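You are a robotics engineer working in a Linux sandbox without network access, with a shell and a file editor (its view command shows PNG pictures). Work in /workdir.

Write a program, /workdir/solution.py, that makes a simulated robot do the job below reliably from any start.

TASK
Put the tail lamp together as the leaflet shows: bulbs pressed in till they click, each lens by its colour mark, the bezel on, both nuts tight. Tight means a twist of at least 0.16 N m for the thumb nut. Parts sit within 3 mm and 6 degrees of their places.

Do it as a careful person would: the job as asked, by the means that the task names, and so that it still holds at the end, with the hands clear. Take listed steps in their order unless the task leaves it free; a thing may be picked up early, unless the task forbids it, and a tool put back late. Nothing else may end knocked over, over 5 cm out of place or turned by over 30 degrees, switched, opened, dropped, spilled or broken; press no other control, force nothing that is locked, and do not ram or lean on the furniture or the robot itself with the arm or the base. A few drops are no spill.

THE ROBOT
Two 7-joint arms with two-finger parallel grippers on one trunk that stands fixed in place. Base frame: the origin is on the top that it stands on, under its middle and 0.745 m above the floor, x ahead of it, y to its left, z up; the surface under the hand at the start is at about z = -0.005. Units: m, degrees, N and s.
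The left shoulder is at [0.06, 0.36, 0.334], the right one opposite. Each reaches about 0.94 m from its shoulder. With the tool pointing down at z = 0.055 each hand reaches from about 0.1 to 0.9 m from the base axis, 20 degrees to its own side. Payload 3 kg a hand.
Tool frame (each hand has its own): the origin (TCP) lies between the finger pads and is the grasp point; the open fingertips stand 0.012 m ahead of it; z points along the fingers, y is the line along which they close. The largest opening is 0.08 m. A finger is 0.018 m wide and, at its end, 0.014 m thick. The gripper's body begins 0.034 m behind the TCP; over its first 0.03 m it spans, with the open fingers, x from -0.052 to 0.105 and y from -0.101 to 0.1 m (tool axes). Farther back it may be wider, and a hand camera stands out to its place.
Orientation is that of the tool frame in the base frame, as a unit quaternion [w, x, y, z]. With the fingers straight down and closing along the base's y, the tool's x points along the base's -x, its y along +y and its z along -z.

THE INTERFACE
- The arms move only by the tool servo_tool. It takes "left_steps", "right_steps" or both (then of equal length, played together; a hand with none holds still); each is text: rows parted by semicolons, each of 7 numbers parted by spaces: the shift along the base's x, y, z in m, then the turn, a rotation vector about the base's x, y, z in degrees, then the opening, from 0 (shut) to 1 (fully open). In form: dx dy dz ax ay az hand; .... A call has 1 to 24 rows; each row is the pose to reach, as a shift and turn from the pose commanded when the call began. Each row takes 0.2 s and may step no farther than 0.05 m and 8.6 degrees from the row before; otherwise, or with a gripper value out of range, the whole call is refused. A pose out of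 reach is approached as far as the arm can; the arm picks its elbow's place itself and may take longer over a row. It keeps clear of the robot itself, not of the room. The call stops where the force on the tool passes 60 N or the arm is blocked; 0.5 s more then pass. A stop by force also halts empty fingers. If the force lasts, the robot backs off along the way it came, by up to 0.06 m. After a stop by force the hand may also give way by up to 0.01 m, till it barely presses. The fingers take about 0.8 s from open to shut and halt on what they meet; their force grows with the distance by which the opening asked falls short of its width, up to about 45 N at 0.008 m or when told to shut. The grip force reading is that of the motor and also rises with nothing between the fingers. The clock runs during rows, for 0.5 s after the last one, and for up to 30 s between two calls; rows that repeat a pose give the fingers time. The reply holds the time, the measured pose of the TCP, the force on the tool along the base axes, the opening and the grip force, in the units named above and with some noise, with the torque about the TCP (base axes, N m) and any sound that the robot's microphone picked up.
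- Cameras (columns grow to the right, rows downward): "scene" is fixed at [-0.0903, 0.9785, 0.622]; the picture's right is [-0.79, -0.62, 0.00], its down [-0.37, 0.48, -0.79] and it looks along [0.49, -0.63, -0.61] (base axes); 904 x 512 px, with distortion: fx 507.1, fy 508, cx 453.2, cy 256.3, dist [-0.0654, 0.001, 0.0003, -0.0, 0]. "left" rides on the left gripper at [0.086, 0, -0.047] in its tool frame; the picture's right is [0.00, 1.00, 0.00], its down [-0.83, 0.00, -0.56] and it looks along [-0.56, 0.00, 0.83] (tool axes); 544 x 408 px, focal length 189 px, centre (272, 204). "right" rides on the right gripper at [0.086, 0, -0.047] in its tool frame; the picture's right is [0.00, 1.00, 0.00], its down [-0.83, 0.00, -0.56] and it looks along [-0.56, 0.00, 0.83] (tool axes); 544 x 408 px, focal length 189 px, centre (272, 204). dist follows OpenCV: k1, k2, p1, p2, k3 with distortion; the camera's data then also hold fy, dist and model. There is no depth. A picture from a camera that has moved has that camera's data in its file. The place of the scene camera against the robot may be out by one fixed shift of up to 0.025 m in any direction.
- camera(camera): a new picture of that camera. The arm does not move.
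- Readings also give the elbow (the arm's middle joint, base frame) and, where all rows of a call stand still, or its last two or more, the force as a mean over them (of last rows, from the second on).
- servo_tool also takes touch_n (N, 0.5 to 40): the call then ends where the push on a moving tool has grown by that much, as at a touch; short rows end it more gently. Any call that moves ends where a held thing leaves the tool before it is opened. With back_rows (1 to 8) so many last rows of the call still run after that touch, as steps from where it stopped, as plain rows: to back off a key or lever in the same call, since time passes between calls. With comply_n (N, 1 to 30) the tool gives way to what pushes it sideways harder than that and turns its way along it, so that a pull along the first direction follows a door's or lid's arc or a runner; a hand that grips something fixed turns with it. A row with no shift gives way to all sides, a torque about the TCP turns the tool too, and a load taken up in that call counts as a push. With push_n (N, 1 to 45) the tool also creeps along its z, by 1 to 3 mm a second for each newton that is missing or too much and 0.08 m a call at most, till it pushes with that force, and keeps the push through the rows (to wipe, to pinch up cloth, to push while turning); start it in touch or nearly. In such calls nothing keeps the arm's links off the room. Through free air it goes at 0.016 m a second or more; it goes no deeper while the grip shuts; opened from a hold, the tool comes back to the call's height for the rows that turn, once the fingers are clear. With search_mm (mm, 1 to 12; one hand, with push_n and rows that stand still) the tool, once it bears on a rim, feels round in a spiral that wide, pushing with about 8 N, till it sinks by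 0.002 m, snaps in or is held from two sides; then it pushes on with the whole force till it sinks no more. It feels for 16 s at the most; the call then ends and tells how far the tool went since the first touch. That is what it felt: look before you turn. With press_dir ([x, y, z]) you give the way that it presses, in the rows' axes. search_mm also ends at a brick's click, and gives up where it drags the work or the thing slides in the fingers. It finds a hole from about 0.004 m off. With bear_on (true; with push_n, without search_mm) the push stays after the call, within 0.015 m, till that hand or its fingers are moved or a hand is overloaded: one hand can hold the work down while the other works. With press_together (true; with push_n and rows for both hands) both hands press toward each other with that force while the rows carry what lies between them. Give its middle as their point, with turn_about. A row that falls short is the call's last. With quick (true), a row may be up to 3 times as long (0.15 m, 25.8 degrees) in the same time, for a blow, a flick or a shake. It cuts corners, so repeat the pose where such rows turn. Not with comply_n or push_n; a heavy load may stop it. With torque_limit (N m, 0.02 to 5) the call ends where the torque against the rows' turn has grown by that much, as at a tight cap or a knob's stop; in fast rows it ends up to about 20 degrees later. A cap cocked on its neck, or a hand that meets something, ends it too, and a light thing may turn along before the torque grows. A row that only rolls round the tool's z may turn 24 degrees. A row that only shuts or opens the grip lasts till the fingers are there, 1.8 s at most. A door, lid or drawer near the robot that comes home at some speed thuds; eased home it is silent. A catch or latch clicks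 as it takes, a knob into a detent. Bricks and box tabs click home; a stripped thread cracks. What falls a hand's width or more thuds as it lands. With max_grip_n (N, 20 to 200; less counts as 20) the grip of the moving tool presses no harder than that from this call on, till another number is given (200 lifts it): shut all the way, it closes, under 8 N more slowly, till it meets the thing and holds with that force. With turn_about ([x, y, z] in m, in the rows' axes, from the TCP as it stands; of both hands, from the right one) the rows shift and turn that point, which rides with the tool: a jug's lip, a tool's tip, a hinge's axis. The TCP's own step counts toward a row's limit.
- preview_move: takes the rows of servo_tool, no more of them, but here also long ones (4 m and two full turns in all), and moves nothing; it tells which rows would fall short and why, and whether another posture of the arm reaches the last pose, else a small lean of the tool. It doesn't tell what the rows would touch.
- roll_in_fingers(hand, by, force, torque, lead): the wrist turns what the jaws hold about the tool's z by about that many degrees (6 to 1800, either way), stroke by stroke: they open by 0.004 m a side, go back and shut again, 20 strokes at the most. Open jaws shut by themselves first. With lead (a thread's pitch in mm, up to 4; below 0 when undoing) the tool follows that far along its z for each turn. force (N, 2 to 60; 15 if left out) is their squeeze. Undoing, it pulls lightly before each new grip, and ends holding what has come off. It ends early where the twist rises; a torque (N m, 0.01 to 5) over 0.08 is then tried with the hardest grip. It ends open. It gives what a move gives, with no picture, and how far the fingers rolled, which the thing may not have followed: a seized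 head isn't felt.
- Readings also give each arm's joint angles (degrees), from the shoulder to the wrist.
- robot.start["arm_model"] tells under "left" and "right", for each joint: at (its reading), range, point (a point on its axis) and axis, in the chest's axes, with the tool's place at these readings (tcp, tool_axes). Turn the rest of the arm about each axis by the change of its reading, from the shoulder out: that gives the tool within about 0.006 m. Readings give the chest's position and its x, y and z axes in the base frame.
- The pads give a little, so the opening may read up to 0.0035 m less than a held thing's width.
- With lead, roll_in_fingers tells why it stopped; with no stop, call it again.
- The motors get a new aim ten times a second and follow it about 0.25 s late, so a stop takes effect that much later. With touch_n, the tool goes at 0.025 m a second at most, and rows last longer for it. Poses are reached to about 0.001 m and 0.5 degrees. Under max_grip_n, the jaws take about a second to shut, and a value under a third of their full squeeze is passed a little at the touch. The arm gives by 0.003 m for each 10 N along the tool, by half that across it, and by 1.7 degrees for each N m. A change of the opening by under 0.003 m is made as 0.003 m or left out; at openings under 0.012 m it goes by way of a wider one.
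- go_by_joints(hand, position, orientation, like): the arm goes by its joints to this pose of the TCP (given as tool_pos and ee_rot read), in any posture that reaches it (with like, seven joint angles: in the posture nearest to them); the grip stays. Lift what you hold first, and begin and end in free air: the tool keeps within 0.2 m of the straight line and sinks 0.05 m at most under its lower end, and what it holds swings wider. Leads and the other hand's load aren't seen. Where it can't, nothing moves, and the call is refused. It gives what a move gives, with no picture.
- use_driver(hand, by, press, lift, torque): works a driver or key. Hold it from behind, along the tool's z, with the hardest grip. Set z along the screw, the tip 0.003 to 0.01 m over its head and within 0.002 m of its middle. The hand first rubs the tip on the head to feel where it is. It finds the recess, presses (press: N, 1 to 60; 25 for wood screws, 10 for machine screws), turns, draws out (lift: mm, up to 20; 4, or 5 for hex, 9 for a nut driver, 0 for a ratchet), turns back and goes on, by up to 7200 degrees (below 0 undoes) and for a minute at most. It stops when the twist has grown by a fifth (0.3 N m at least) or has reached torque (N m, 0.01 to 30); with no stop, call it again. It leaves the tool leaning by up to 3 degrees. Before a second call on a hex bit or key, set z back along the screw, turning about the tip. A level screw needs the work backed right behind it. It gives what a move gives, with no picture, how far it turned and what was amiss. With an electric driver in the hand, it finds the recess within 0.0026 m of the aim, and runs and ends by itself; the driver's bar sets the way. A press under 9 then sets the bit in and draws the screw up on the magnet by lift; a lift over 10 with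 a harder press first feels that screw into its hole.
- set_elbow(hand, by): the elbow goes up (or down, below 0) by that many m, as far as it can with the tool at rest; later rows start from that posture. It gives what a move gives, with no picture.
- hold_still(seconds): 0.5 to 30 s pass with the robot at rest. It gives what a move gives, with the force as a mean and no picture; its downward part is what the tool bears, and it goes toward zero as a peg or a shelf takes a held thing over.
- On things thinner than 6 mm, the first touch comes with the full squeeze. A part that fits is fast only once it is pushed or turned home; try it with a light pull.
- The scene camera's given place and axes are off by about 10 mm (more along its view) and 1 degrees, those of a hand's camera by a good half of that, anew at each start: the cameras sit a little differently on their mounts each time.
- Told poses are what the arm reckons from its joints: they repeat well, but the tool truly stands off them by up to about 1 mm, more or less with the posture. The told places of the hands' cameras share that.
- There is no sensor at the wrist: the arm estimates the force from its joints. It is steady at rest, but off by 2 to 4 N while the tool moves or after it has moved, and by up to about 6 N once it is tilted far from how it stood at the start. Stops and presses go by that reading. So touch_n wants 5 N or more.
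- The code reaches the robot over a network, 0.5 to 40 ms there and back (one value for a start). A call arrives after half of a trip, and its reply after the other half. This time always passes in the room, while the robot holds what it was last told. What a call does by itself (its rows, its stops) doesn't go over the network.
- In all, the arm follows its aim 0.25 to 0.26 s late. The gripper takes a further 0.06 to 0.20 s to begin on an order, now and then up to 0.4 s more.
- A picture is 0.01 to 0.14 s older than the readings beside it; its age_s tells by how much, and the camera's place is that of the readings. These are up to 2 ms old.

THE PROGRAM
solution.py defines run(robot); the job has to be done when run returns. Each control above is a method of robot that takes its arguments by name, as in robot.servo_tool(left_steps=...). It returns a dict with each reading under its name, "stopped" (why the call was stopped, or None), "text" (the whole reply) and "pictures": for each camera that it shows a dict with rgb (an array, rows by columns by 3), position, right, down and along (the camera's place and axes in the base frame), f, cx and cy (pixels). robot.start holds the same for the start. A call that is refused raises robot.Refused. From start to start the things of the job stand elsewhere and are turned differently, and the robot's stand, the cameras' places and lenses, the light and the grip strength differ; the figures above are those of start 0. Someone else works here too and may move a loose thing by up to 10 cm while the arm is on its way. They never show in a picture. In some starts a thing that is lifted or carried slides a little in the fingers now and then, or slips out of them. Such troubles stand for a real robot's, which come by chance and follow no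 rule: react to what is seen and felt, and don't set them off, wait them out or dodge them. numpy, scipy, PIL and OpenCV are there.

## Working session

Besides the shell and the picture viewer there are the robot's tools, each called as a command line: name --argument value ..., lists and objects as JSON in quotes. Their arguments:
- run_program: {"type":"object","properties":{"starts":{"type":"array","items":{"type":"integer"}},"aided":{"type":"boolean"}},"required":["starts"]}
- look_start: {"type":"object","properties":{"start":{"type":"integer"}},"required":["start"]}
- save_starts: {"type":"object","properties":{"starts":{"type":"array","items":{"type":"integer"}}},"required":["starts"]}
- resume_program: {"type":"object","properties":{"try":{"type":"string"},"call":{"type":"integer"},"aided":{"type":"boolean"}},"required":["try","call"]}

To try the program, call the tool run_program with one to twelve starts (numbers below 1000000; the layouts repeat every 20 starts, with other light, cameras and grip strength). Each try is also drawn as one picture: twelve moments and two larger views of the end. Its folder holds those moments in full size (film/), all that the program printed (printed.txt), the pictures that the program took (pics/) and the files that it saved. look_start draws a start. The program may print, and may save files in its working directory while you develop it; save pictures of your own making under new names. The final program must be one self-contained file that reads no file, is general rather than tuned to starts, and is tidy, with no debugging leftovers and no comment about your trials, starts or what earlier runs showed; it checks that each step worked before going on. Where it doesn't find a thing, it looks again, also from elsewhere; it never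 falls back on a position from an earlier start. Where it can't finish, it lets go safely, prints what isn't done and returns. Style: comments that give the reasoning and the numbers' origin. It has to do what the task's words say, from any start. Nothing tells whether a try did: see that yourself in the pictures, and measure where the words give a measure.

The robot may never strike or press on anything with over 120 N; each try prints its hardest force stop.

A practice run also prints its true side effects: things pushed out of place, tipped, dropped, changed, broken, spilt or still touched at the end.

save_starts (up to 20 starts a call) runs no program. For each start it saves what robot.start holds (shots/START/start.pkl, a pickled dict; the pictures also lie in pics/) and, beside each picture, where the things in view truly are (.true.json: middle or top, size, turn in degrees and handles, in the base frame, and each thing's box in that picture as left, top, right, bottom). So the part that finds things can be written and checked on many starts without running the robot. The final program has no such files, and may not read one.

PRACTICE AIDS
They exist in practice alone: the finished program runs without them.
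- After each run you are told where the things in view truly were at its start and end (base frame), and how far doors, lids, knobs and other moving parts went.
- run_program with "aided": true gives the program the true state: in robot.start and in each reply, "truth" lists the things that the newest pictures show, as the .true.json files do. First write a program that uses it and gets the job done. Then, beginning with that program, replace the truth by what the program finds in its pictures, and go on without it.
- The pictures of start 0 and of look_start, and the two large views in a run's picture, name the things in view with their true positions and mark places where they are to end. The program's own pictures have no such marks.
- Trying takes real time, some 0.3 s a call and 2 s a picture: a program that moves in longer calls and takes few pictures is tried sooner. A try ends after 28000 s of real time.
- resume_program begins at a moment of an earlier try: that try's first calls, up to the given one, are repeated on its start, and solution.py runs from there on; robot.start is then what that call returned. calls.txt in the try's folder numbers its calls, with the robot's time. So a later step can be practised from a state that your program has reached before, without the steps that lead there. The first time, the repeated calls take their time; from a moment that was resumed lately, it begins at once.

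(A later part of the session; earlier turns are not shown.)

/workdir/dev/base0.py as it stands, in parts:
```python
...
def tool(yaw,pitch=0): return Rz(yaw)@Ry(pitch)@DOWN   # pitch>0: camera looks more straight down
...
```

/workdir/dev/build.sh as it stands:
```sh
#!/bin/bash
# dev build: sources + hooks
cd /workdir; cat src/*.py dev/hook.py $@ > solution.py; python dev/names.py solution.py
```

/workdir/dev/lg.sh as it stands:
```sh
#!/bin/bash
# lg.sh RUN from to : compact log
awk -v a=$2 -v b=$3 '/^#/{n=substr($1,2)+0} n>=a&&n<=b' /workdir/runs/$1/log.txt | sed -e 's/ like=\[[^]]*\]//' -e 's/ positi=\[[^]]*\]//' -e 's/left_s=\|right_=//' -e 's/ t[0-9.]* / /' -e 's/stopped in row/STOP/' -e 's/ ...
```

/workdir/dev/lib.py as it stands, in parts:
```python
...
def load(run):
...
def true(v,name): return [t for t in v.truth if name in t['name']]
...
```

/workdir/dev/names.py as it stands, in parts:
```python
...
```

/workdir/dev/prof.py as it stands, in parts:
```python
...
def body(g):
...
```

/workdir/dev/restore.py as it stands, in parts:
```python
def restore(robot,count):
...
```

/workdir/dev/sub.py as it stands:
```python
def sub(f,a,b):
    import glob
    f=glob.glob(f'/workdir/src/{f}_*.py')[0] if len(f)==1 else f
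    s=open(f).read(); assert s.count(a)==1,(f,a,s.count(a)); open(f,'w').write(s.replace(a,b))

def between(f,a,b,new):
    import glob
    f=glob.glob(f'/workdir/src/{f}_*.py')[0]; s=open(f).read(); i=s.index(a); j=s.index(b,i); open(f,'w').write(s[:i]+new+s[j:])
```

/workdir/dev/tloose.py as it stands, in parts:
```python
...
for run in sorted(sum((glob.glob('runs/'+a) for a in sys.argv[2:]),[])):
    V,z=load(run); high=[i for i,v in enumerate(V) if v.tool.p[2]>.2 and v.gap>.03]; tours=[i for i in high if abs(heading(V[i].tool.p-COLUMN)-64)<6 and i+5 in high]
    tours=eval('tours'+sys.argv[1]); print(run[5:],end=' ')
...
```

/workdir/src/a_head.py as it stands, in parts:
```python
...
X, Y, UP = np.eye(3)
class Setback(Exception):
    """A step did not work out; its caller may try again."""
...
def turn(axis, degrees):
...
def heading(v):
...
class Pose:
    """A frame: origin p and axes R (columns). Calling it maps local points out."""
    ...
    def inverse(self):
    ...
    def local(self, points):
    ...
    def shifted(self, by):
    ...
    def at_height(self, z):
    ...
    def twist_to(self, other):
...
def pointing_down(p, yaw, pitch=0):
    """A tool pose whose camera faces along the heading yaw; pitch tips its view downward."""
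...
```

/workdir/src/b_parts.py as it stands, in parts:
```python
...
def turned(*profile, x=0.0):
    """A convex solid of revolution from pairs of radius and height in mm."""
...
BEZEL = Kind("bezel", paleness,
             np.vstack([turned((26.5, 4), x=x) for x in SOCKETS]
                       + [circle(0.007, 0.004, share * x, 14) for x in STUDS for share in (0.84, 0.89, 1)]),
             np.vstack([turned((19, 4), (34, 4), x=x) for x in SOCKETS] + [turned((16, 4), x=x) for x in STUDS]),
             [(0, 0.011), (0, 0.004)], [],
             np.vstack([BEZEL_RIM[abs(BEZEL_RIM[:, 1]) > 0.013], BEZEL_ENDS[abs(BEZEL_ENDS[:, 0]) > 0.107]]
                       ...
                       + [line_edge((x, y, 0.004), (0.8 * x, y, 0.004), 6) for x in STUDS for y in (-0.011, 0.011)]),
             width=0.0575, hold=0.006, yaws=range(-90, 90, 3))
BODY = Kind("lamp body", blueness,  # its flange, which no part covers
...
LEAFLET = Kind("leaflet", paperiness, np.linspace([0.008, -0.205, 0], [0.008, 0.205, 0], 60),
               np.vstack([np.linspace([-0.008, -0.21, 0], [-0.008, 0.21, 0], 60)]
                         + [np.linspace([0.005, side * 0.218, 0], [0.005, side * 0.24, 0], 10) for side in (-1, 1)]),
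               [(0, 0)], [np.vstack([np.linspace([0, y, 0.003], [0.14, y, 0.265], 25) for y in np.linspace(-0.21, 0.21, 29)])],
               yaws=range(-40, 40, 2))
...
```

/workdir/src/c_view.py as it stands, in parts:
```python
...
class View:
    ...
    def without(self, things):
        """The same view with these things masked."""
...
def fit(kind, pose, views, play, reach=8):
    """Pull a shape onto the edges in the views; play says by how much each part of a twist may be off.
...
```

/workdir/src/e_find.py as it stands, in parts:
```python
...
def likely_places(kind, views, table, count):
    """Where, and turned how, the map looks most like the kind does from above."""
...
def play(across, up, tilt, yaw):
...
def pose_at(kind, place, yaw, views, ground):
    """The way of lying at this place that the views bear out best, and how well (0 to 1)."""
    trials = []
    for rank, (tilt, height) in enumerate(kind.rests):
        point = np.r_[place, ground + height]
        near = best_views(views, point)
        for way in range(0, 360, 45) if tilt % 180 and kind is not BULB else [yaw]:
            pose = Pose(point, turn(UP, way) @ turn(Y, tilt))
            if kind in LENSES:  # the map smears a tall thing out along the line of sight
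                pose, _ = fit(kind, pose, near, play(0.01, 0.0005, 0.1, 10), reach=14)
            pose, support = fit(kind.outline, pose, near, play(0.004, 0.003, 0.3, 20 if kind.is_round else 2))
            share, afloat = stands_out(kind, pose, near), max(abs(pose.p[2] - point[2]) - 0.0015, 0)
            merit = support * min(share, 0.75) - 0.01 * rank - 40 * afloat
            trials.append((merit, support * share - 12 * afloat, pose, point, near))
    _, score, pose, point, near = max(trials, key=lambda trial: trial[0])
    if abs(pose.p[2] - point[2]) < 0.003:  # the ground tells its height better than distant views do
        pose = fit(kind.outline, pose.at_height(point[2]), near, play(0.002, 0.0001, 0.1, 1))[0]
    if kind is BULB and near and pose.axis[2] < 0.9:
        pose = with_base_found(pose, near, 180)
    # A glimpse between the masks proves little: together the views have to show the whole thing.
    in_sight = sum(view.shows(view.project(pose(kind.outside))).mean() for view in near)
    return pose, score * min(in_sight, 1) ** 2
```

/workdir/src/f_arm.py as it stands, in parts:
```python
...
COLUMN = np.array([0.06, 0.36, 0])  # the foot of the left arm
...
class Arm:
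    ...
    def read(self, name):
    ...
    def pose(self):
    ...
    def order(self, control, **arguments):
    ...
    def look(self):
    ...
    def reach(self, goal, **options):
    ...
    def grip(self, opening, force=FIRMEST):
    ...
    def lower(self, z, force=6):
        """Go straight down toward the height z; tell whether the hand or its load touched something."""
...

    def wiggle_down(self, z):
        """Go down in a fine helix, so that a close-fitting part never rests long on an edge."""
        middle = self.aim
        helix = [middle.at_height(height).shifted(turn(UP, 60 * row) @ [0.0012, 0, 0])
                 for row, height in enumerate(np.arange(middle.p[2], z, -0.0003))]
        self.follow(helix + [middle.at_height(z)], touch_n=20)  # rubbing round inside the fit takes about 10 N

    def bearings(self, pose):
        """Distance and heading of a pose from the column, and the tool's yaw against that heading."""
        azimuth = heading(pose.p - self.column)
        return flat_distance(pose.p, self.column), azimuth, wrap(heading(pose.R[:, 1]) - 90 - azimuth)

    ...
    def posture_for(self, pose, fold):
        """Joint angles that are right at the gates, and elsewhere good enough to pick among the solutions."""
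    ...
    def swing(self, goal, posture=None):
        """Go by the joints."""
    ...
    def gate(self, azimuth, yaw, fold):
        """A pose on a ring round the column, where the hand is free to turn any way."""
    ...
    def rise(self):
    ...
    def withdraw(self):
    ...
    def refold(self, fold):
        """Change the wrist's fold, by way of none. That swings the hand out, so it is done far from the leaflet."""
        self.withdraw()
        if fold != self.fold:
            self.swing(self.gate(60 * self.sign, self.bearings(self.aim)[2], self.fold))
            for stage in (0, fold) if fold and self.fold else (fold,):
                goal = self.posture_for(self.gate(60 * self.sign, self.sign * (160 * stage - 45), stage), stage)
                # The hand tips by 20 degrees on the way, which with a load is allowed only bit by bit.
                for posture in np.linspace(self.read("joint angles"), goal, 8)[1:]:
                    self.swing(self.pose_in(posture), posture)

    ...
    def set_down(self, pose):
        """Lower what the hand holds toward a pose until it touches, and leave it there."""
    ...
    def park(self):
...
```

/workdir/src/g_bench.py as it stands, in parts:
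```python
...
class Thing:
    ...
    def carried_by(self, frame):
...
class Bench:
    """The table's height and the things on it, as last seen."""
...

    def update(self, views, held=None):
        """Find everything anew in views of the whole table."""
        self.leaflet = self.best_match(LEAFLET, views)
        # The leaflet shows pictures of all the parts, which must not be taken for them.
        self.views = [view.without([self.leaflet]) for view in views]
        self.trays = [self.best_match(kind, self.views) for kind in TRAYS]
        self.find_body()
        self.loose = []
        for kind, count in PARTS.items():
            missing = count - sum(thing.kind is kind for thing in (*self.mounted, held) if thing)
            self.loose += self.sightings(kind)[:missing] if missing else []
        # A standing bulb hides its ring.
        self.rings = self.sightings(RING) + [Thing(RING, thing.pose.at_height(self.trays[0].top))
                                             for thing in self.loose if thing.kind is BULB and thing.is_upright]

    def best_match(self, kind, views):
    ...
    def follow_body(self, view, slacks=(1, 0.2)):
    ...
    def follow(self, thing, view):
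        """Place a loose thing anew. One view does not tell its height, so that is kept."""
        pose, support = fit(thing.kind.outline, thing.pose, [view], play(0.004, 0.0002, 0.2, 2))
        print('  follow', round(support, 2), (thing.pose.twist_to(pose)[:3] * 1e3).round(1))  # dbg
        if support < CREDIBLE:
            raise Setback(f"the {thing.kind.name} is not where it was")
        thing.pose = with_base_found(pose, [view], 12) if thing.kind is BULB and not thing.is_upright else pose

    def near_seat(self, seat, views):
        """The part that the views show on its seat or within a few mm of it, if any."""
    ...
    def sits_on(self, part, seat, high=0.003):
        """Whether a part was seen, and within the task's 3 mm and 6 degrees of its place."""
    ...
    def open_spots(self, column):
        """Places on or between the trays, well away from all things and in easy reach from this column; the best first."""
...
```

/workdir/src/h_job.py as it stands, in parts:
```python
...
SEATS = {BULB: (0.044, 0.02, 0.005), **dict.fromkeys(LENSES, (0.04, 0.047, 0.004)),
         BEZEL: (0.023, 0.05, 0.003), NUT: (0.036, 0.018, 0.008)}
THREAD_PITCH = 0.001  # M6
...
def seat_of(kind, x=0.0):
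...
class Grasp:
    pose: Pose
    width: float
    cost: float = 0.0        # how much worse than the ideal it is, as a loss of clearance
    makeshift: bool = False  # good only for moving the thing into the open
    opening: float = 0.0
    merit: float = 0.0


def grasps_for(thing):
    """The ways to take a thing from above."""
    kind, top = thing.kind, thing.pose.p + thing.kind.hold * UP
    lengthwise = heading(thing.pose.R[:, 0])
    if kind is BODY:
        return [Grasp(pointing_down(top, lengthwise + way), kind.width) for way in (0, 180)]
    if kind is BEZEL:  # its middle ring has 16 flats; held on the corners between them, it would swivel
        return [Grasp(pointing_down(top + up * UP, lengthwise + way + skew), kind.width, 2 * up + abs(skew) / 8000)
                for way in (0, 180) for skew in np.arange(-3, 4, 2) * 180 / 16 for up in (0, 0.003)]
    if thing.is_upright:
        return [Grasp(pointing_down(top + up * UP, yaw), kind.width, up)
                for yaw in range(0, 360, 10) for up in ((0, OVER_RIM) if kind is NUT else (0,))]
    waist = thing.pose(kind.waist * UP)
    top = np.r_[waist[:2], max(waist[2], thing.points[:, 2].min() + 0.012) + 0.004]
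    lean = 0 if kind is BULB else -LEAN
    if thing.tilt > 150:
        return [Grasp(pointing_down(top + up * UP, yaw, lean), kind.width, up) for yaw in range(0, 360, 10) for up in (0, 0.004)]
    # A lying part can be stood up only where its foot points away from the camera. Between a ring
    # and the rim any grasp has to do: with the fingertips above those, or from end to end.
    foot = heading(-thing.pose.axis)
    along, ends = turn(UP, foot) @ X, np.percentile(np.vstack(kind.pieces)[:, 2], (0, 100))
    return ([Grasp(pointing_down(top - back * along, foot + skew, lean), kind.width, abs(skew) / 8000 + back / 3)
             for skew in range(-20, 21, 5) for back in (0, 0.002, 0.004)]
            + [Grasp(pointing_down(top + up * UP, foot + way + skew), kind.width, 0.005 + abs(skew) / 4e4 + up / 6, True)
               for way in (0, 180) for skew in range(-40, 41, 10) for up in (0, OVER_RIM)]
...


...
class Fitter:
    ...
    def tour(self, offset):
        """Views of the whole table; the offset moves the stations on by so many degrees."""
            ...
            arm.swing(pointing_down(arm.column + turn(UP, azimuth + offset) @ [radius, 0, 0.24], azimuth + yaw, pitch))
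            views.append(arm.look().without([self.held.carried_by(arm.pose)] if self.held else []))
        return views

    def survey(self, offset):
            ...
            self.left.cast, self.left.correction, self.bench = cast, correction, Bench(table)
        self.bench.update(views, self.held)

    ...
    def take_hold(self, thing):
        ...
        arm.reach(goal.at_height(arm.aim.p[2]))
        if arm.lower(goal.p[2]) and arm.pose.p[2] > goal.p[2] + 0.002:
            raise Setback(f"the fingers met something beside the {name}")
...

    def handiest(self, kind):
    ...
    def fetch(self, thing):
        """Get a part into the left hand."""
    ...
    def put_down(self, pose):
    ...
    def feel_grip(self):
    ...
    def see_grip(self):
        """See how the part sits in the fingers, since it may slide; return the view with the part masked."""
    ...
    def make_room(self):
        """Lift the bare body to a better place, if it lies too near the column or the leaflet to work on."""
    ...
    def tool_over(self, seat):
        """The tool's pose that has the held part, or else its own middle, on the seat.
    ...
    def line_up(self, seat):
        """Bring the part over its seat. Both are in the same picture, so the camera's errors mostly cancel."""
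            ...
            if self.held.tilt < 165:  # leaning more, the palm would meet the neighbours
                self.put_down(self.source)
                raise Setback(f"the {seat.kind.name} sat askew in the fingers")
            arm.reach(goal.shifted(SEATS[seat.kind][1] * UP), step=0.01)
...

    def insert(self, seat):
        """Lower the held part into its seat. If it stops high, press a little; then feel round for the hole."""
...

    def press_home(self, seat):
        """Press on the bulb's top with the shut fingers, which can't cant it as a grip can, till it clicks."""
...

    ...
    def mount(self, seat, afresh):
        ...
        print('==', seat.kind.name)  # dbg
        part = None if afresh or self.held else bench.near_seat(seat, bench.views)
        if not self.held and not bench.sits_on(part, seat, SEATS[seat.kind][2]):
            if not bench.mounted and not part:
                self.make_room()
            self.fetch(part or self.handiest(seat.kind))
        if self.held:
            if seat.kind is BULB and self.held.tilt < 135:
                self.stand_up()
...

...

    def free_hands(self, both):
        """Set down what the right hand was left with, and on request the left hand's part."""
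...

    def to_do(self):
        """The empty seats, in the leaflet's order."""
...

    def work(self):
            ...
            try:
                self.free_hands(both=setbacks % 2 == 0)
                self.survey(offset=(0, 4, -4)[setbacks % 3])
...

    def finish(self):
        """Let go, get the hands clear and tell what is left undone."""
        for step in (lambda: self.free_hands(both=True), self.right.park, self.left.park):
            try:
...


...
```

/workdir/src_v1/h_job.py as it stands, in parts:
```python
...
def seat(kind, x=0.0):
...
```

```bash
cd /workdir && cat > dev/t3.py <<'EOF'
def _run(robot):
    f=restore(robot,6); arm=f.left; arm.opening=0; seat=seat_of(BEZEL); rng=np.random.default_rng(1)
    f.held=Thing(BEZEL,arm.pose.inverse()*Pose(arm.pose.p-0.006*UP,f.bench.body.R))
    def tr(tag):
        v=arm.look()
        print('R',tag,[(t['name'][:3],(f.bench.body.local(t['centre'])*1e3).round(1).tolist(),t['tilt']) for t in TRUTH['now'] if 'bezel' in t['name'] or 'body' in t['name']])
    def seat_it():
        for k in range(3):
            goal=f.line_up(seat); arm.reach(goal.shifted(.039*UP),step=.005); arm.lower(goal.p[2],15)
            print('R    reseat tilt',round(180-f.held.tilt,1),'short',round((arm.pose.p[2]-goal.p[2])*1e3,1))
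            if arm.pose.p[2]<goal.p[2]+.005: return
            arm.rise()
        raise SystemError
    seat_it(); R0=pointing_down([0,0,0],heading(arm.aim.R[:,1])-90).R
    errs=[(1.3,0,0),(0,1.3,0),(0,0,1.1),(0,.8,.8),(-1.8,0,0),(-1,-1,.8)]
    for force,hold in ((30,.006),(200,.006),(200,.010)):
        for e in errs:
            arm.grip(.066); g=Pose(f.bench.body(seat.pose.p)+hold*UP,R0); arm.reach(g); arm.grip(0,force); gap=arm.gap; ff=arm.read('finger_force')
            f.held=Thing(BEZEL,arm.pose.inverse()*f.bench.body*seat.pose)
            arm.reach(g.shifted(.05*UP),step=.005)
            f.bench.follow_body(f.see_grip(),(.2,)); goal=f.tool_over(seat)
            goal=goal.shifted(f.bench.body.R@[e[0]/1e3,e[1]/1e3,0]).turned(e[2])
            arm.reach(goal.shifted(.05*UP)); arm.reach(goal.shifted(.039*UP),step=.005)
            arm.lower(goal.p[2],20); short=(arm.pose.p[2]-goal.p[2])*1e3
            print('R',force,ff,hold,gap,e,'tilt0',round(180-f.held.tilt,1),'short',round(short,1),arm.read('wrist_force'))
            if short>3: arm.rise(); seat_it()
EOF
dev/build.sh dev/restore.py dev/t3.py
```

```text
(no output)
```

resume_program --try "runs/047_start210" --call 466 --aided true

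```text
start 210: the program crashed; ended at 781 s after 41 calls; force stops 0; side effects: lamp bezel is still touched; picture: runs/049_start210/film.png
truly, at the start (base frame, m): lamp body middle [0.404, 0.291, 0.01], turned -73.0 degrees; orange lens middle [0.41, 0.494, 0.019], turned -90.0 degrees; red lens middle [0.41, 0.664, 0.019], turned -90.0 degrees; white lens middle [0.42, 0.579, 0.019], turned -90.0 degrees; chrome bezel middle [0.37, -0.069, 0.006], turned 2.0 degrees; pearl bulb middle [0.247, 0.683, 0.006], turned -168.0 degrees; pearl bulb middle [0.284, 0.604, 0.006], turned -100.0 degrees; pearl bulb middle [0.33, 0.522, 0.006], turned 161.0 degrees; thumb nut middle [0.3, 0.464, 0.004], turned -34.0 degrees; thumb nut middle [0.352, -0.144, 0.004], turned -88.0 degrees; black parts tray middle [0.37, 0.579, -0.002], turned -90.0 degrees; tail lamp leaflet middle [0.612, 0.219, 0.123], turned -92.0 degrees; black parts tray middle [0.371, -0.099, -0.002], turned -88.0 degrees
truly, at the end (base frame, m): lamp body middle [0.393, 0.29, 0.01], turned -78.0 degrees; orange lens middle [0.381, 0.345, 0.031], turned -157.0 degrees; red lens middle [0.393, 0.29, 0.031], turned -118.0 degrees; white lens middle [0.405, 0.235, 0.031], turned -157.0 degrees; chrome bezel middle [0.393, 0.29, 0.116], turned -78.0 degrees; thumb nut middle [0.3, 0.464, 0.004], turned -34.0 degrees; thumb nut middle [0.352, -0.144, 0.004], turned -88.0 degrees; tail lamp leaflet middle [0.612, 0.219, 0.123], turned -92.0 degrees; black parts tray middle [0.37, 0.579, -0.002], turned -90.0 degrees; black parts tray middle [0.371, -0.099, -0.002], turned -88.0 degrees; red t-shirt middle [0.339, -0.335, 0.02], its own corners (two of the hem, then the upper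 outer ends) [[0.361, -0.345, -0.004], [0.332, -0.331, 0.048], [0.239, -0.334, -0.004], [0.435, -0.331, -0.004]], the middle of its top edge [0.248, -0.249, -0.002], 23% lying open; shallow basket middle [0.341, -0.321, 0.016], turned 0.0 degrees
calls 41 shots 7 cpu 1
Traceback (most recent call last):
  File "solution.py", line 1503, in run
    try: _run(spy)
         ~~~~^^^^^
  File "solution.py", line 1541, in _run
    if short>3: arm.rise(); seat_it()
                            ~~~~~~~^^
  File "solution.py", line 1524, in seat_it
    goal=f.line_up(seat); arm.reach(goal.shifted(.039*UP),step=.005); arm.lower(goal.p[2],15)
  File "solution.py", line 1288, in line_up
    self.bench.follow_body(self.see_grip(), slacks)
                           ~~~~~~~~~~~~~^^
  File "solution.py", line 1217, in see_grip
    raise Setback(f"the {kind.name} has shifted in the fingers")
<run_path>.Setback: the bezel has shifted in the fingers
```

```bash
cd /workdir && grep '^R' runs/049_start210/log.txt | cut -c1-250
```

```text
R    reseat tilt 0.1 short 0.2
R 30 26.8 0.006 0.0577 (1.3, 0, 0) tilt0 0.1 short 31.5 [ 1.3 -0.1 -1.2]
R    reseat tilt 0.1 short 0.3
R 30 27.1 0.006 0.0577 (0, 1.3, 0) tilt0 0.3 short 18.1 [1.4 1.7 4.8]
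```

```bash
cd /workdir && dev/lg.sh 049_start210 9 42 170 | sed 's/ q\[[^]]*\]//'
```

```text
#9 l 13x[0 0 -0.039 0 0 0 0] touch_=15 -> [0.3933 0.2901 0.0201] F[1.2 -0.6 1.7] Tz-0.05 g0.0577/26.9  
R    reseat tilt 0.1 short 0.2
#10 l 1x[0 0 0 0 0 0 0.82] max_gr=200 -> [0.3932 0.2901 0.0201] F[1.6 -1.3 0.8] Tz-0.06 g0.0655/0.2  
#11 l 1x[-0.0007 -0 0.0001 -0.08 0.11 -0 0.82] -> [0.3932 0.2901 0.0201] F[1.6 -1.3 0.9] Tz-0.05 g0.0655/0.0  
#12 l 1x[0 0 0 0 0 0 0] max_gr=30 -> [0.3928 0.2901 0.0202] F[1.3 0.0 0.7] Tz0.03 g0.0577/26.8  
#13 l 10x[0 0 0.05 -0 0 0 0] -> [0.3922 0.2901 0.0699] F[1.3 1.0 -2.1] Tz0.01 g0.0577/27.3  
#15 shot 2
  held 0.77 [ 0.7 -0.6  6.2] [0.1 0. ]
    truth chrome bezel [0.393, 0.291, 0.064] err [-1.3 -0.3 -0.3] tilt 0 0.2 yaw -78.0 -77.6
  body 0.86 [ 0.1  0.1 -0.  -0.  -0.  -0. ]
#16 l 1x[0.001 -0.0019 0.0002 0.07 -0.01 0.1 0] -> [0.3937 0.2885 0.0698] F[0.3 0.9 -1.4] Tz-0.08 g0.0577/27.4  
#17 l 3x[0 0 -0.011 0 0 0 0] -> [0.3936 0.2885 0.059] F[0.1 -0.9 -0.6] Tz-0.08 g0.0577/27.9  
#18 l 13x[0 0 -0.039 0 0 0 0] touch_=20 -> [0.3935 0.2888 0.0517] F[1.3 -0.1 -1.2] Tz0.07 g0.0577/27.4 STOP 4 changed  
R 30 26.8 0.006 0.0577 (1.3, 0, 0) tilt0 0.1 short 31.5 [ 1.3 -0.1 -1.2]
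#19 l 4x[0 0 0.0633 0 0 0 0] -> [0.3933 0.2881 0.1151] F[1.8 0.5 -2.0] Tz-0.14 g0.0577/27.2  
#20 l 1x[-0.0003 0.0013 0 0 0 0 0] -> [0.3934 0.2896 0.1158] F[1.3 0.3 -1.4] Tz-0.07 g0.0577/27.3  
#22 shot 3
  held 0.77 [ 1.1 -0.6  5.7] [-0.1  0. ]
    truth chrome bezel [0.393, 0.29, 0.109] err [-0.2  0.7  0.8] tilt 0 0.4 yaw -78.0 -77.7
  body 0.82 [ 0.1 -0.1 -0.   0.  -0.  -0.1]
    truth lamp body [0.393, 0.29, 0.01] err [-0.3 -0.   0. ] tilt 0 0.0 yaw -78.0 -77.7
#23 l 5x[-0 -0.0005 -0.0453 -0.15 -0.04 0.06 0] -> [0.3933 0.2892 0.07] F[2.1 0.0 0.0] Tz0.14 g0.0577/27.3  
#25 shot 4
  held 0.8 [ 1.1 -0.7  6. ] [-0.1  0.1]
    truth chrome bezel [0.393, 0.29, 0.064] err [-0.5  0.3  0.2] tilt 0 0.4 yaw -78.0 -77.7
  body 0.79 [-0.2  0.  -0.  -0.  -0.   0.1]
    truth lamp body [0.393, 0.29, 0.01] err [-0.5  0.   0. ] tilt 0 0.0 yaw -78.0 -77.7
#26 l 1x[-0.0001 0 0.0003 0.01 -0.04 0.1 0] -> [0.3932 0.2892 0.0701] F[2.1 0.1 0.0] Tz0.14 g0.0577/27.0  
#27 l 3x[0 0 -0.011 0 0 0 0] -> [0.3931 0.2892 0.0594] F[0.6 -0.3 -0.9] Tz0.08 g0.0577/27.3  
#28 l 13x[0 0 -0.039 0 0 0 0] touch_=15 -> [0.3931 0.2888 0.0203] F[0.9 0.5 0.0] Tz0.05 g0.0577/27.0  
R    reseat tilt 0.1 short 0.3
#29 l 1x[0 0 0 0 0 0 0.82] max_gr=200 -> [0.393 0.2888 0.0203] F[1.0 0.5 0.7] Tz0.04 g0.0655/0.1  
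#30 l 1x[-0.0007 0.0011 0.0001 0.07 0.09 -0.26 0.82] -> [0.3923 0.2895 0.0202] F[0.8 0.2 0.9] Tz0.12 g0.0655/0.0  
#31 l 1x[0 0 0 0 0 0 0] max_gr=30 -> [0.3925 0.2895 0.0202] F[1.2 -0.2 0.3] Tz0.23 g0.0577/27.1  
#32 l 10x[0 0 0.05 -0 -0 0 0] -> [0.3927 0.2903 0.0703] F[1.6 -0.3 -0.5] Tz-0.06 g0.0577/27.5  
#34 shot 5
  held 0.79 [ 0.2 -0.5  6.2] [0.3 0. ]
    truth chrome bezel [0.393, 0.29, 0.064] err [-0.9  0.6 -0. ] tilt 0 0.1 yaw -78.0 -77.7
  body 0.85 [ 0.2  0.3 -0.  -0.  -0.   0. ]
#35 l 1x[0.0019 0.0003 0.0002 0.26 -0 0.31 0] -> [0.3941 0.2902 0.0709] F[2.0 -0.9 -1.2] Tz-0.04 g0.0577/26.4  
#36 l 3x[0 0 -0.011 0 0 0 0] -> [0.3944 0.2905 0.0594] F[0.8 -0.8 -0.5] Tz0.09 g0.0577/26.6  
#37 l 13x[0 0 -0.039 0 0 0 0] touch_=20 -> [0.3942 0.2903 0.0383] F[1.4 1.7 4.8] Tz-0.07 g0.0574/26.8 STOP 11 changed 
R 30 27.1 0.006 0.0577 (0, 1.3, 0) tilt0 0.3 short 18.1 [1.4 1.7 4.8]
#38 l 4x[0 0 0.0767 0 0 0 0] -> [0.3939 0.29 0.115] F[0.3 0.2 -0.2] Tz-0.03 g0.0574/26.5  
#39 l 1x[-0.0013 -0.0003 0 0 -0 -0 0] -> [0.393 0.2901 0.1148] F[1.0 0.4 -0.5] Tz-0.03 g0.0574/26.0  
#41 shot 6
  held 0.3 [ 0.1 -1.5 -4.3] [0.7 0.3]
    truth chrome bezel [0.393, 0.29, 0.116] err [-1.2  0.2  3.1] tilt 15 0.4 yaw -78.0 -77.9
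```

```bash
cd /workdir && cat > dev/t3.py <<'EOF'
def _run(robot):
    f=restore(robot,6); arm=f.left; arm.opening=0; seat=seat_of(BEZEL); rng=np.random.default_rng(1)
    f.held=Thing(BEZEL,arm.pose.inverse()*Pose(arm.pose.p-0.006*UP,f.bench.body.R))
    def guess():
        v=arm.look(); t=[t for t in TRUTH['now'] if 'bezel' in t['name']][0]
        f.held.pose=v.tool.inverse()*max((fit(BEZEL,Pose(t['centre'],turn(UP,t['yaw'])@turn(Y,s*t['tilt'])),[v],play(.001,.001,1,1)) for s in (-1,1)),key=lambda a:a[1])[0]
    def dither(z,rate,A):
        mid=arm.aim
        path=[mid.at_height(h).shifted(turn(UP,137.5*k)@X*A*np.sqrt(k*0.7549%1)).turned(YAW*np.sin(k*1.1)) for k,h in enumerate(np.arange(mid.p[2],z,-rate))]
        ok=arm.follow(path+[mid.at_height(z)],touch_n=20)
        if not ok: arm.aim=mid.at_height(arm.pose.p[2])
        return ok
    def put(goal,rate,A):
        arm.reach(goal.shifted(.036*UP),step=.005); arm.lower(goal.p[2]+.033)
        ok=dither(goal.p[2]+.027,rate,A); F=arm.read('wrist_force')[2]
        try: f.see_grip(); tilt=round(f.held.carried_by(arm.pose).tilt,1)
        except Setback: tilt=99
        if ok and tilt<3 and F<6:
            ok=not arm.lower(goal.p[2]+.020,12) and dither(goal.p[2]+.015,rate*2,A) and not arm.lower(goal.p[2],12)
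        return round((arm.pose.p[2]-goal.p[2])*1e3,1),tilt,F
    def seat_it():
        for k in range(4):
            guess(); arm.reach(f.tool_over(seat).shifted(.07*UP)); f.bench.follow_body(f.see_grip()); r=put(f.tool_over(seat),.0001,.001)
            print('R    reseat tilt',round(180-f.held.tilt,1),r)
            if r[0]<5: return
            arm.rise()
        raise SystemError
    seat_it(); R0=pointing_down([0,0,0],heading(arm.aim.R[:,1])-90).R; R0=f.bench.body.R.T@R0
    errs=[(1.3,0,0),(0,1.3,0),(0,0,.7),(0,-.8,-.5),(-1.3,0,0),(0,0,0)]
    for force,hold,rate,A in ((30,.006,.00008,.0015),(30,.006,.00008,.002)):
        for e in errs:
            arm.grip(.066); g=Pose(f.bench.body(seat.pose.p)+hold*UP,f.bench.body.R@R0); arm.reach(g); arm.grip(0,force); gap=arm.gap; ff=arm.read('finger_force')
            f.held=Thing(BEZEL,arm.pose.inverse()*f.bench.body*seat.pose)
            arm.reach(g.shifted(.05*UP),step=.005); b0=f.bench.body
            f.bench.follow_body(f.see_grip(),(.5,.2,)); goal=f.tool_over(seat)
            goal=goal.shifted(f.bench.body.R@[e[0]/1e3,e[1]/1e3,0]).turned(e[2])
            arm.reach(goal.shifted(.05*UP)); r=put(goal,rate,A)
            print('R',force,hold,rate,A,e,'moved before',(b0.twist_to(f.bench.body)[[0,1,5]]*[1e3,1e3,1]).round(1),'short,tilt,F',*r)
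            if r[0]>3: arm.rise(); seat_it()
YAW=0.4
EOF
dev/build.sh dev/restore.py dev/t3.py
```

```text
(no output)
```

resume_program --try "runs/047_start210" --call 466 --aided true

```text
start 210: the program ran to its end; ended at 1253 s after 257 calls; force stops 0; side effects: lamp bezel is still touched; picture: runs/050_start210/film.png
truly, at the start (base frame, m): lamp body middle [0.404, 0.291, 0.01], turned -73.0 degrees; orange lens middle [0.41, 0.494, 0.019], turned -90.0 degrees; red lens middle [0.41, 0.664, 0.019], turned -90.0 degrees; white lens middle [0.42, 0.579, 0.019], turned -90.0 degrees; chrome bezel middle [0.37, -0.069, 0.006], turned 2.0 degrees; pearl bulb middle [0.247, 0.683, 0.006], turned -168.0 degrees; pearl bulb middle [0.284, 0.604, 0.006], turned -100.0 degrees; pearl bulb middle [0.33, 0.522, 0.006], turned 161.0 degrees; thumb nut middle [0.3, 0.464, 0.004], turned -34.0 degrees; thumb nut middle [0.352, -0.144, 0.004], turned -88.0 degrees; black parts tray middle [0.37, 0.579, -0.002], turned -90.0 degrees; tail lamp leaflet middle [0.612, 0.219, 0.123], turned -92.0 degrees; black parts tray middle [0.371, -0.099, -0.002], turned -88.0 degrees
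truly, at the end (base frame, m): lamp body middle [0.395, 0.289, 0.01], turned -77.0 degrees; orange lens middle [0.381, 0.344, 0.031], turned 162.0 degrees; red lens middle [0.395, 0.29, 0.031], turned -149.0 degrees; white lens middle [0.408, 0.235, 0.031], turned 180.0 degrees; chrome bezel middle [0.395, 0.29, 0.014], turned -76.0 degrees; thumb nut middle [0.3, 0.464, 0.004], turned -34.0 degrees; tail lamp leaflet middle [0.612, 0.219, 0.123], turned -92.0 degrees; black parts tray middle [0.37, 0.579, -0.002], turned -90.0 degrees; black parts tray middle [0.371, -0.099, -0.002], turned -88.0 degrees; red t-shirt middle [0.339, -0.335, 0.02], its own corners (two of the hem, then the upper outer ends) [[0.361, -0.345, -0.004], [0.332, -0.331, 0.048], [0.239, -0.334, -0.004], [0.435, -0.331, -0.004]], the middle of its top edge [0.248, -0.249, -0.002], 23% lying open; shallow basket middle [0.341, -0.321, 0.016], turned 0.0 degrees
calls 257 shots 30 cpu 5
```

```bash
cd /workdir && grep '^R' runs/050_start210/log.txt | cut -c1-250
```

```text
R    reseat tilt 0.1 (np.float64(0.3), np.float64(0.3), np.float64(0.0))
R 30 0.006 8e-05 0.0015 (1.3, 0, 0) moved before [0.1 0.  0.1] short,tilt,F 0.2 0.4 0.1
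R 30 0.006 8e-05 0.0015 (0, 1.3, 0) moved before [ 0.  -0.7  0.1] short,tilt,F 0.2 0.4 0.8
R 30 0.006 8e-05 0.0015 (0, 0, 0.7) moved before [ 0.5  0.1 -0.1] short,tilt,F 0.0 0.3 -0.5
R 30 0.006 8e-05 0.0015 (0, -0.8, -0.5) moved before [-0.1 -0.   0.4] short,tilt,F 0.2 0.3 -0.6
R 30 0.006 8e-05 0.0015 (-1.3, 0, 0) moved before [-0.  -0.4 -0. ] short,tilt,F 0.1 0.2 -0.2
R 30 0.006 8e-05 0.0015 (0, 0, 0) moved before [-0.2  0.5  0. ] short,tilt,F 0.7 0.4 -0.8
R 30 0.006 8e-05 0.002 (1.3, 0, 0) moved before [-0.2  0.1  0.1] short,tilt,F 0.5 0.6 0.0
R 30 0.006 8e-05 0.002 (0, 1.3, 0) moved before [-0.  -1.1 -0.1] short,tilt,F 1.5 0.2 -2.0
R 30 0.006 8e-05 0.002 (0, 0, 0.7) moved before [ 0.9 -0.1 -0. ] short,tilt,F 1.0 0.1 -0.7
R 30 0.006 8e-05 0.002 (0, -0.8, -0.5) moved before [-0.4  0.3  0.7] short,tilt,F 1.2 0.8 0.2
R 30 0.006 8e-05 0.002 (-1.3, 0, 0) moved before [-0.   0.2 -0.1] short,tilt,F 29.1 7.2 7.0
R    reseat tilt 6.8 (np.float64(0.9), np.float64(0.6), np.float64(-0.1))
R 30 0.006 8e-05 0.002 (0, 0, 0) moved before [0.1 0.2 0. ] short,tilt,F 0.5 0.2 -0.4
```

```bash
cd /workdir && cat > /tmp/e.py <<'EOF'
exec(open('dev/sub.py').read())
between('f','    def wiggle_down','    def bearings','''    def wiggle_down(self, z):
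        """Creep down while darting about within 1.4 mm, so that a close-fitting part soon leaves any edge it rests on."""
        middle = self.aim
        # The golden angle spreads the places evenly over the disc; some 25 of them pass in 2 mm of descent.
        path = [middle.at_height(height).shifted(turn(UP, 137.5 * row) @ X * 0.0014 * np.sqrt(0.755 * row % 1))
                .turned(0.4 * np.sin(1.1 * row)) for row, height in enumerate(np.arange(middle.p[2], z, -0.00008))]
        self.follow(path + [middle.at_height(z)], touch_n=20)  # rubbing round inside the fit takes about 10 N

''')
sub('f','''        """Change the wrist's fold, by way of none. That swings the hand out, so it is done far from the leaflet."""
        self.withdraw()
        if fold != self.fold:
            self.swing(self.gate(60 * self.sign, self.bearings(self.aim)[2], self.fold))
            for stage in (0, fold) if fold and self.fold else (fold,):
                goal = self.posture_for(self.gate(60 * self.sign, self.sign * (160 * stage - 45), stage), stage)
''','''        """Change the wrist's fold, by way of none."""
        self.withdraw()
        if fold != self.fold:
            inward = -52 * self.sign  # the hand swings out; here it is far from the leaflet and the table's edges
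            self.swing(self.gate(inward, self.bearings(self.aim)[2], self.fold))
            for stage in (0, fold) if fold and self.fold else (fold,):
                goal = self.posture_for(self.gate(inward, self.sign * (160 * stage - 45), stage), stage)
''')
sub('b','width=0.0575, hold=0.006,','width=0.0575, hold=0.002,')
sub('b','[(0, 0.011), (0, 0.004)], [],','[(0, 0.011)], [],')
sub('h','''2 * up + abs(skew) / 8000)
                for way in (0, 180) for skew in np.arange(-3, 4, 2) * 180 / 16 for up in (0, 0.003)]''',
'''up + abs(skew) / 8000,
                      leeway=0.008 - up)
                for way in (0, 180) for skew in np.arange(-3, 4, 2) * 180 / 16 for up in (0, 0.003, 0.007)]''')
sub('h','''    opening: float = 0.0
''','''    leeway: float = 0.002    # how much higher it still holds, should the fingertips land on something
    opening: float = 0.0
''')
sub('h','arm.pose.p[2] > goal.p[2] + 0.002:','arm.pose.p[2] > goal.p[2] + grasp.leeway:')
sub('h','BEZEL: (0.023, 0.05, 0.003)','BEZEL: (0.023, 0.05, 0.005)')
sub('h','views.append(arm.look().without([self.held.carried_by(arm.pose)] if self.held else []))','views.append(arm.look())')
sub('h','self.bench.update(views, self.held)','self.bench.update(views)')
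sub('g','def update(self, views, held=None):','def update(self, views):')
sub('g','for thing in (*self.mounted, held) if thing)','for thing in self.mounted)')
between('h','    def insert(self, seat):','    def press_home','''    def slip_over(self, goal):
        """Work the bezel past the lenses' shoulders and then the studs' tips; tell whether it went.

        It clears both by only 0.5 mm. Caught at one end, it tips in the fingers with no force to be felt.
        """
        arm = self.left
        for edge in (0.031, 0.018):  # how far above its seat it meets them
            arm.lower(goal.p[2] + edge + 0.002, 12)
            arm.wiggle_down(goal.p[2] + edge - 0.004)
            self.see_grip()
            print('  short', edge, round((arm.pose.p[2] - goal.p[2]) * 1e3, 1), 'off', (goal.local(arm.pose.p)[:2] * 1e3).round(1))  # dbg
            if self.held.carried_by(arm.pose).tilt > 1.7 or arm.pose.p[2] > goal.p[2] + edge - 0.002:
                return False
        return True

    def feel_for_seat(self, seat, goal):
        """Lower the held part; if it stops high, press a little, then feel round. Tell whether it went in."""
        arm = self.left
        for force in (6, 12, None, 12):
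            if force:
                arm.lower(goal.p[2] - 0.004, force)
            else:
                arm.follow([arm.aim] * 8, push_n=10, search_mm=5)
            print('  short', force or 'search', round((arm.pose.p[2] - goal.p[2]) * 1e3, 1), 'off', (goal.local(arm.pose.p)[:2] * 1e3).round(1))  # dbg
            self.feel_grip()
            if arm.pose.p[2] < goal.p[2] + SEATS[seat.kind][2]:
                return True
        return False

    def insert(self, seat):
        self.left.sounds = ""
        for _ in range(3):
            goal = self.line_up(seat)
            if (seat.kind is not BEZEL or self.slip_over(goal)) and self.feel_for_seat(seat, goal):
                return
        raise Setback(f"the {seat.kind.name} did not find its seat")

''')
sub('h','''                self.put_down(self.source)
                raise Setback(f"the {seat.kind.name} sat askew''','''                raise Setback(f"the {seat.kind.name} sat askew''')
between('h','    def free_hands','    def to_do','''    def free_hands(self):
        """Set down what the hands are left with."""
        left, right = self.left, self.right
        left.order("hold_still", seconds=1)  # fingers that have lost their load take that long to shut
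        if right.is_holding:
            left.park()
            spot = self.bench.open_spots(right.column)[0]
            right.set_down(pointing_down(spot, heading(spot - right.column)))
        if left.is_holding:
            self.put_down(self.source)
        self.held = None

''')
sub('h','self.free_hands(both=setbacks % 2 == 0)','self.free_hands()')
sub('h','(lambda: self.free_hands(both=True), self.right.park','(self.free_hands, self.right.park')
sub('h','''        part = None if afresh or self.held else bench.near_seat(seat, bench.views)
        if not self.held and not bench.sits_on(part, seat, SEATS[seat.kind][2]):
            if not bench.mounted and not part:
                self.make_room()
            self.fetch(part or self.handiest(seat.kind))
        if self.held:
            if seat.kind''','''        part = None if afresh else bench.near_seat(seat, bench.views)
        if not bench.sits_on(part, seat, SEATS[seat.kind][2]):
            if not bench.mounted and not part:
                self.make_room()
            self.fetch(part or self.handiest(seat.kind))
            if seat.kind''')
sub('e','''                pose, _ = fit(kind, pose, near, play(0.01, 0.0005, 0.1, 10), reach=14)
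''','''                pose, _ = fit(kind, pose, near, play(0.01, 0.0005, 0.1, 10), reach=14)
            if kind is BEZEL:  # it may lie across other things, so the ground says little of its height
                pose, _ = fit(kind, pose, near, play(0.005, 0.008, 6, 2), reach=14)
                point = pose.p
''')
sub('g','''        """Place a loose thing anew. One view does not tell its height, so that is kept."""
        pose, support = fit(thing.kind.outline, thing.pose, [view], play(0.004, 0.0002, 0.2, 2))
''','''        """Place a loose thing anew. Only of the bezel does one view tell height and tilt; of others they are kept."""
        slack = play(0.003, 0.002, 1.5, 1) if thing.kind is BEZEL else play(0.004, 0.0002, 0.2, 2)
        pose, support = fit(thing.kind.outline, thing.pose, [view], slack)
''')
EOF
python /tmp/e.py; dev/build.sh; dev/lg.sh 047_start210 526 535 200; sed -i 's/and v.gap>.03\]/]/' dev/tloose.py; time python dev/tloose.py '[-3:-1]' '047_start209' '047_start210' '044_start203'
```

```text
#526 shot 89
  follow 0.82 [-0.7 -0.3  0.5]
  grasp -13.4 4.2 False [  0.498 -54.148  -8.425]
#527 l 1x[-0.0007 -0.0003 0 -0 -0 0.07 0.81] -> [0.3519 -0.0438 0.1147] F[1.5 0.8 0.2] Tz0.02 g0.064/0.0 q[54 14 0 138 0 28 -9]  
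#528 l 1x[0 0 0 0 0 0 0.81] max_gr=200 -> [0.3519 -0.0437 0.1147] F[1.4 0.8 0.3] Tz0.02 g0.064/0.1 q[54 14 0 138 0 28 -9]  
#529 l 24x[0 0 -0.071 0 0 0 0.81] touch_=6 -> [0.3519 -0.0436 0.0444] F[-0.3 -0.1 0.1] Tz-0.11 g0.064/0.0 q[54 24 0 136 0 19 -9]  
#530 l 4x[0 0 -0.0118 0 0 0 0.81] touch_=6 -> [0.3523 -0.0441 0.0322] F[1.4 0.1 -1.3] Tz0.03 g0.064/0.0 q[54 26 0 136 0 18 -9]  
#532 shot 90
  follow 0.65 [-0.  -0.5  0.3]
    truth chrome bezel [0.352, -0.043, 0.008] err [-0.3 -1.2 -1. ] tilt 2 0.9 yaw -29.0 -28.7
#533 l 1x[-0 -0.0005 0 0 0 0 0.81] -> [0.3522 -0.044 0.0322] F[1.5 0.1 -1.2] Tz0.03 g0.064/0.0 q[54 26 0 136 0 18 -9]  
#534 l 7x[0 0 -0.0192 0 0 0 0.81] touch_=6 -> [0.3519 -0.0439 0.017] F[1.1 0.9 2.6] Tz-0.08 g0.064/0.1 q[54 29 0 135 0 16 -9] STOP 7 changed  
Setback: the fingers met something beside the bezel.
#535 l 5x[0 0 0.098 0 0 0 0.81] -> [0.3519 -0.0445 0.1157] F[1.4 -1.2 1.2] Tz-0.07 g0.064/0.1 q[53 14 1 138 0 28 -8]  
044_start203 #478 4 whi95/0:0.44 e345 | #496 5 whi95/0:0.45 e341 bul78/0:0.44 e40 | 
047_start209 #516 3 | #552 4 ora95/0:0.52 e475 | 
047_start210 Traceback (most recent call last):
  File "/workdir/dev/tloose.py", line 9, in <module>
    with contextlib.redirect_stdout(o): b.update(views)
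                                        ~~~~~~~~^^^^^^^
  File "/workdir/src/g_bench.py", line 50, in update
    self.find_body()
    ~~~~~~~~~~~~~~^^
  File "/workdir/src/g_bench.py", line 102, in find_body
    raise Setback("the lamp body is not to be seen")
Setback: the lamp body is not to be seen

real	1m17.307s
user	1m21.968s
sys	0m1.155s
```

```bash
cd /workdir && cat > dev/tbez.py <<'EOF'
exec(open('dev/lib.py').read())
ims=[]
for run in sorted(sum((glob.glob('runs/'+a) for a in sys.argv[2:]),[])):
    V,z=load(run); high=[i for i,v in enumerate(V) if v.tool.p[2]>.2]; tours=[i for i in high if abs(heading(V[i].tool.p-COLUMN)-62)<8 and i+5 in high]
    for i in eval('tours'+sys.argv[1]):
        views=V[i:i+6]; b=Bench(z); leaf=b.best_match(LEAFLET,views); views=[v.without([leaf]) for v in views]
        t=([t for v in views for t in true(v,'bezel')] or [None])[0]
        print(run[5:],views[0].tag,t and (t['centre'],t['tilt'],t['yaw']),end=' ')
        for k,(place,yaw,s) in enumerate(likely_places(BEZEL,views,z,6)):
            pose,score=pose_at(BEZEL,place,yaw,views,z+.004)
            if k==0 or score>.25: print('|',k,round(float(s),2),round(float(score),2),t and ((pose.p-t['centre'])*1e3).round(1),round(Thing(BEZEL,pose).tilt,1),round(heading(pose.R[:,0]),1),end=' ')
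        print()
EOF
python dev/tbez.py '[-3:]' '047_start209' '047_start210' '044_start203'; python dev/tbez.py '[:1]' '047*'
```

```text
044_start203 #478 ([0.349, -0.074, 0.015], 2, 150.0) | 0 0.66 0.76 [-0.3 -0.6 -0.1] 2.4 -30.5 | 1 0.33 0.26 [-48.5  27.7   2.1] 2.7 -30.3 | 2 0.32 0.37 [ 47.9 -29.   -2.8] 2.7 -30.4 
044_start203 #496 ([0.349, -0.074, 0.015], 2, 150.0) | 0 0.62 0.74 [-0.4 -0.7 -0.1] 2.4 -30.5 
044_start203 #514 ([0.349, -0.074, 0.015], 2, 150.0) | 0 0.66 0.76 [-0.3 -0.7 -0.3] 2.4 -30.5 
047_start209 #534 ([0.296, 0.488, 0.013], 8, -45.0) | 0 0.6 0.64 [-0.7 -0.1 -0.5] 7.3 -44.6 
047_start209 #552 ([0.296, 0.488, 0.013], 8, -45.0) | 0 0.61 0.68 [-0.5 -0.2 -0.7] 7.2 -44.6 
047_start209 #570 ([0.296, 0.488, 0.013], 8, -45.0) | 0 0.6 0.62 [-0.5 -0.1 -0.3] 7.3 -44.6 
047_start210 #506 ([0.352, -0.043, 0.008], 2, -29.0) | 0 0.55 0.79 [-0.  -0.2 -0.5] 2.4 -28.9 | 1 0.3 0.27 [-49.   26.9   0.7] 2.3 -29.1 
047_start210 #539 ([0.352, -0.043, 0.008], 2, -29.0) | 0 0.57 0.77 [-0.2 -0.1 -0.4] 2.0 -29.0 | 1 0.3 0.27 [-49.1  26.9   0.5] 2.1 -28.9 
047_start210 #572 ([0.352, -0.042, 0.008], 2, -29.0) | 0 0.58 0.79 [ 0.1 -0.3 -0.3] 1.9 -28.8 | 1 0.31 0.28 [-48.9  26.7   0.7] 2.0 -28.9 
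047_start203 #6 ([0.437, -0.078, 0.013], 0, 4.0) | 0 0.64 0.76 [-0.6 -0.1  0.4] 0.4 4.1 | 1 0.31 0.37 [-56.4  -4.1   0.6] 0.8 4.0 | 2 0.3 0.42 [55.7  3.7 -0.7] 0.6 4.0 
047_start204 #6 ([0.336, -0.155, 0.008], 0, 1.0) | 0 0.7 0.85 [-0.9  0.2  0.6] 0.2 1.3 | 1 0.35 0.42 [-56.9  -1.    0.7] 0.2 1.3 | 2 0.34 0.26 [55.   1.4  0.2] 0.4 1.1 
047_start206 #6 ([0.334, -0.17, 0.01], 0, -18.0) | 0 0.72 0.85 [ 0.6  0.2 -0.6] 0.1 -18.5 | 1 0.35 0.4 [-52.5  17.8  -0.6] 0.1 -18.4 | 2 0.34 0.38 [ 53.7 -17.7  -1. ] 0.2 -18.5 
047_start208 #6 ([0.339, -0.023, 0.006], 0, 6.0) | 0 0.69 0.77 [ 1.5 -0.4 -1.5] 0.3 6.6 
047_start209 #6 ([0.323, -0.033, 0.011], 0, 11.0) | 0 0.61 0.62 [ 1.2  1.2 -0.9] 1.1 11.3 
047_start210 #6 ([0.37, -0.069, 0.006], 0, 2.0) | 0 0.6 0.78 [ 0.  -0.2 -0.6] 0.2 1.8 | 2 0.3 0.32 [56.   1.5 -0.9] 0.5 1.7 
047_start211 #6 ([0.329, -0.208, 0.014], 0, 2.0) | 0 0.67 0.73 [-1.4 -1.6  2.2] 0.3 1.5 | 1 0.35 0.31 [-56.9  -1.7   5.1] 1.9 1.6 
047_start212 #6 ([0.337, -0.109, 0.014], 0, 1.0) | 0 0.65 0.77 [ 0.8 -0.1 -1. ] 0.5 1.6 | 1 0.34 0.42 [-55.2  -1.6  -1.1] 0.2 1.5 | 2 0.32 0.32 [56.9  1.5 -1.1] 0.6 1.7 
```

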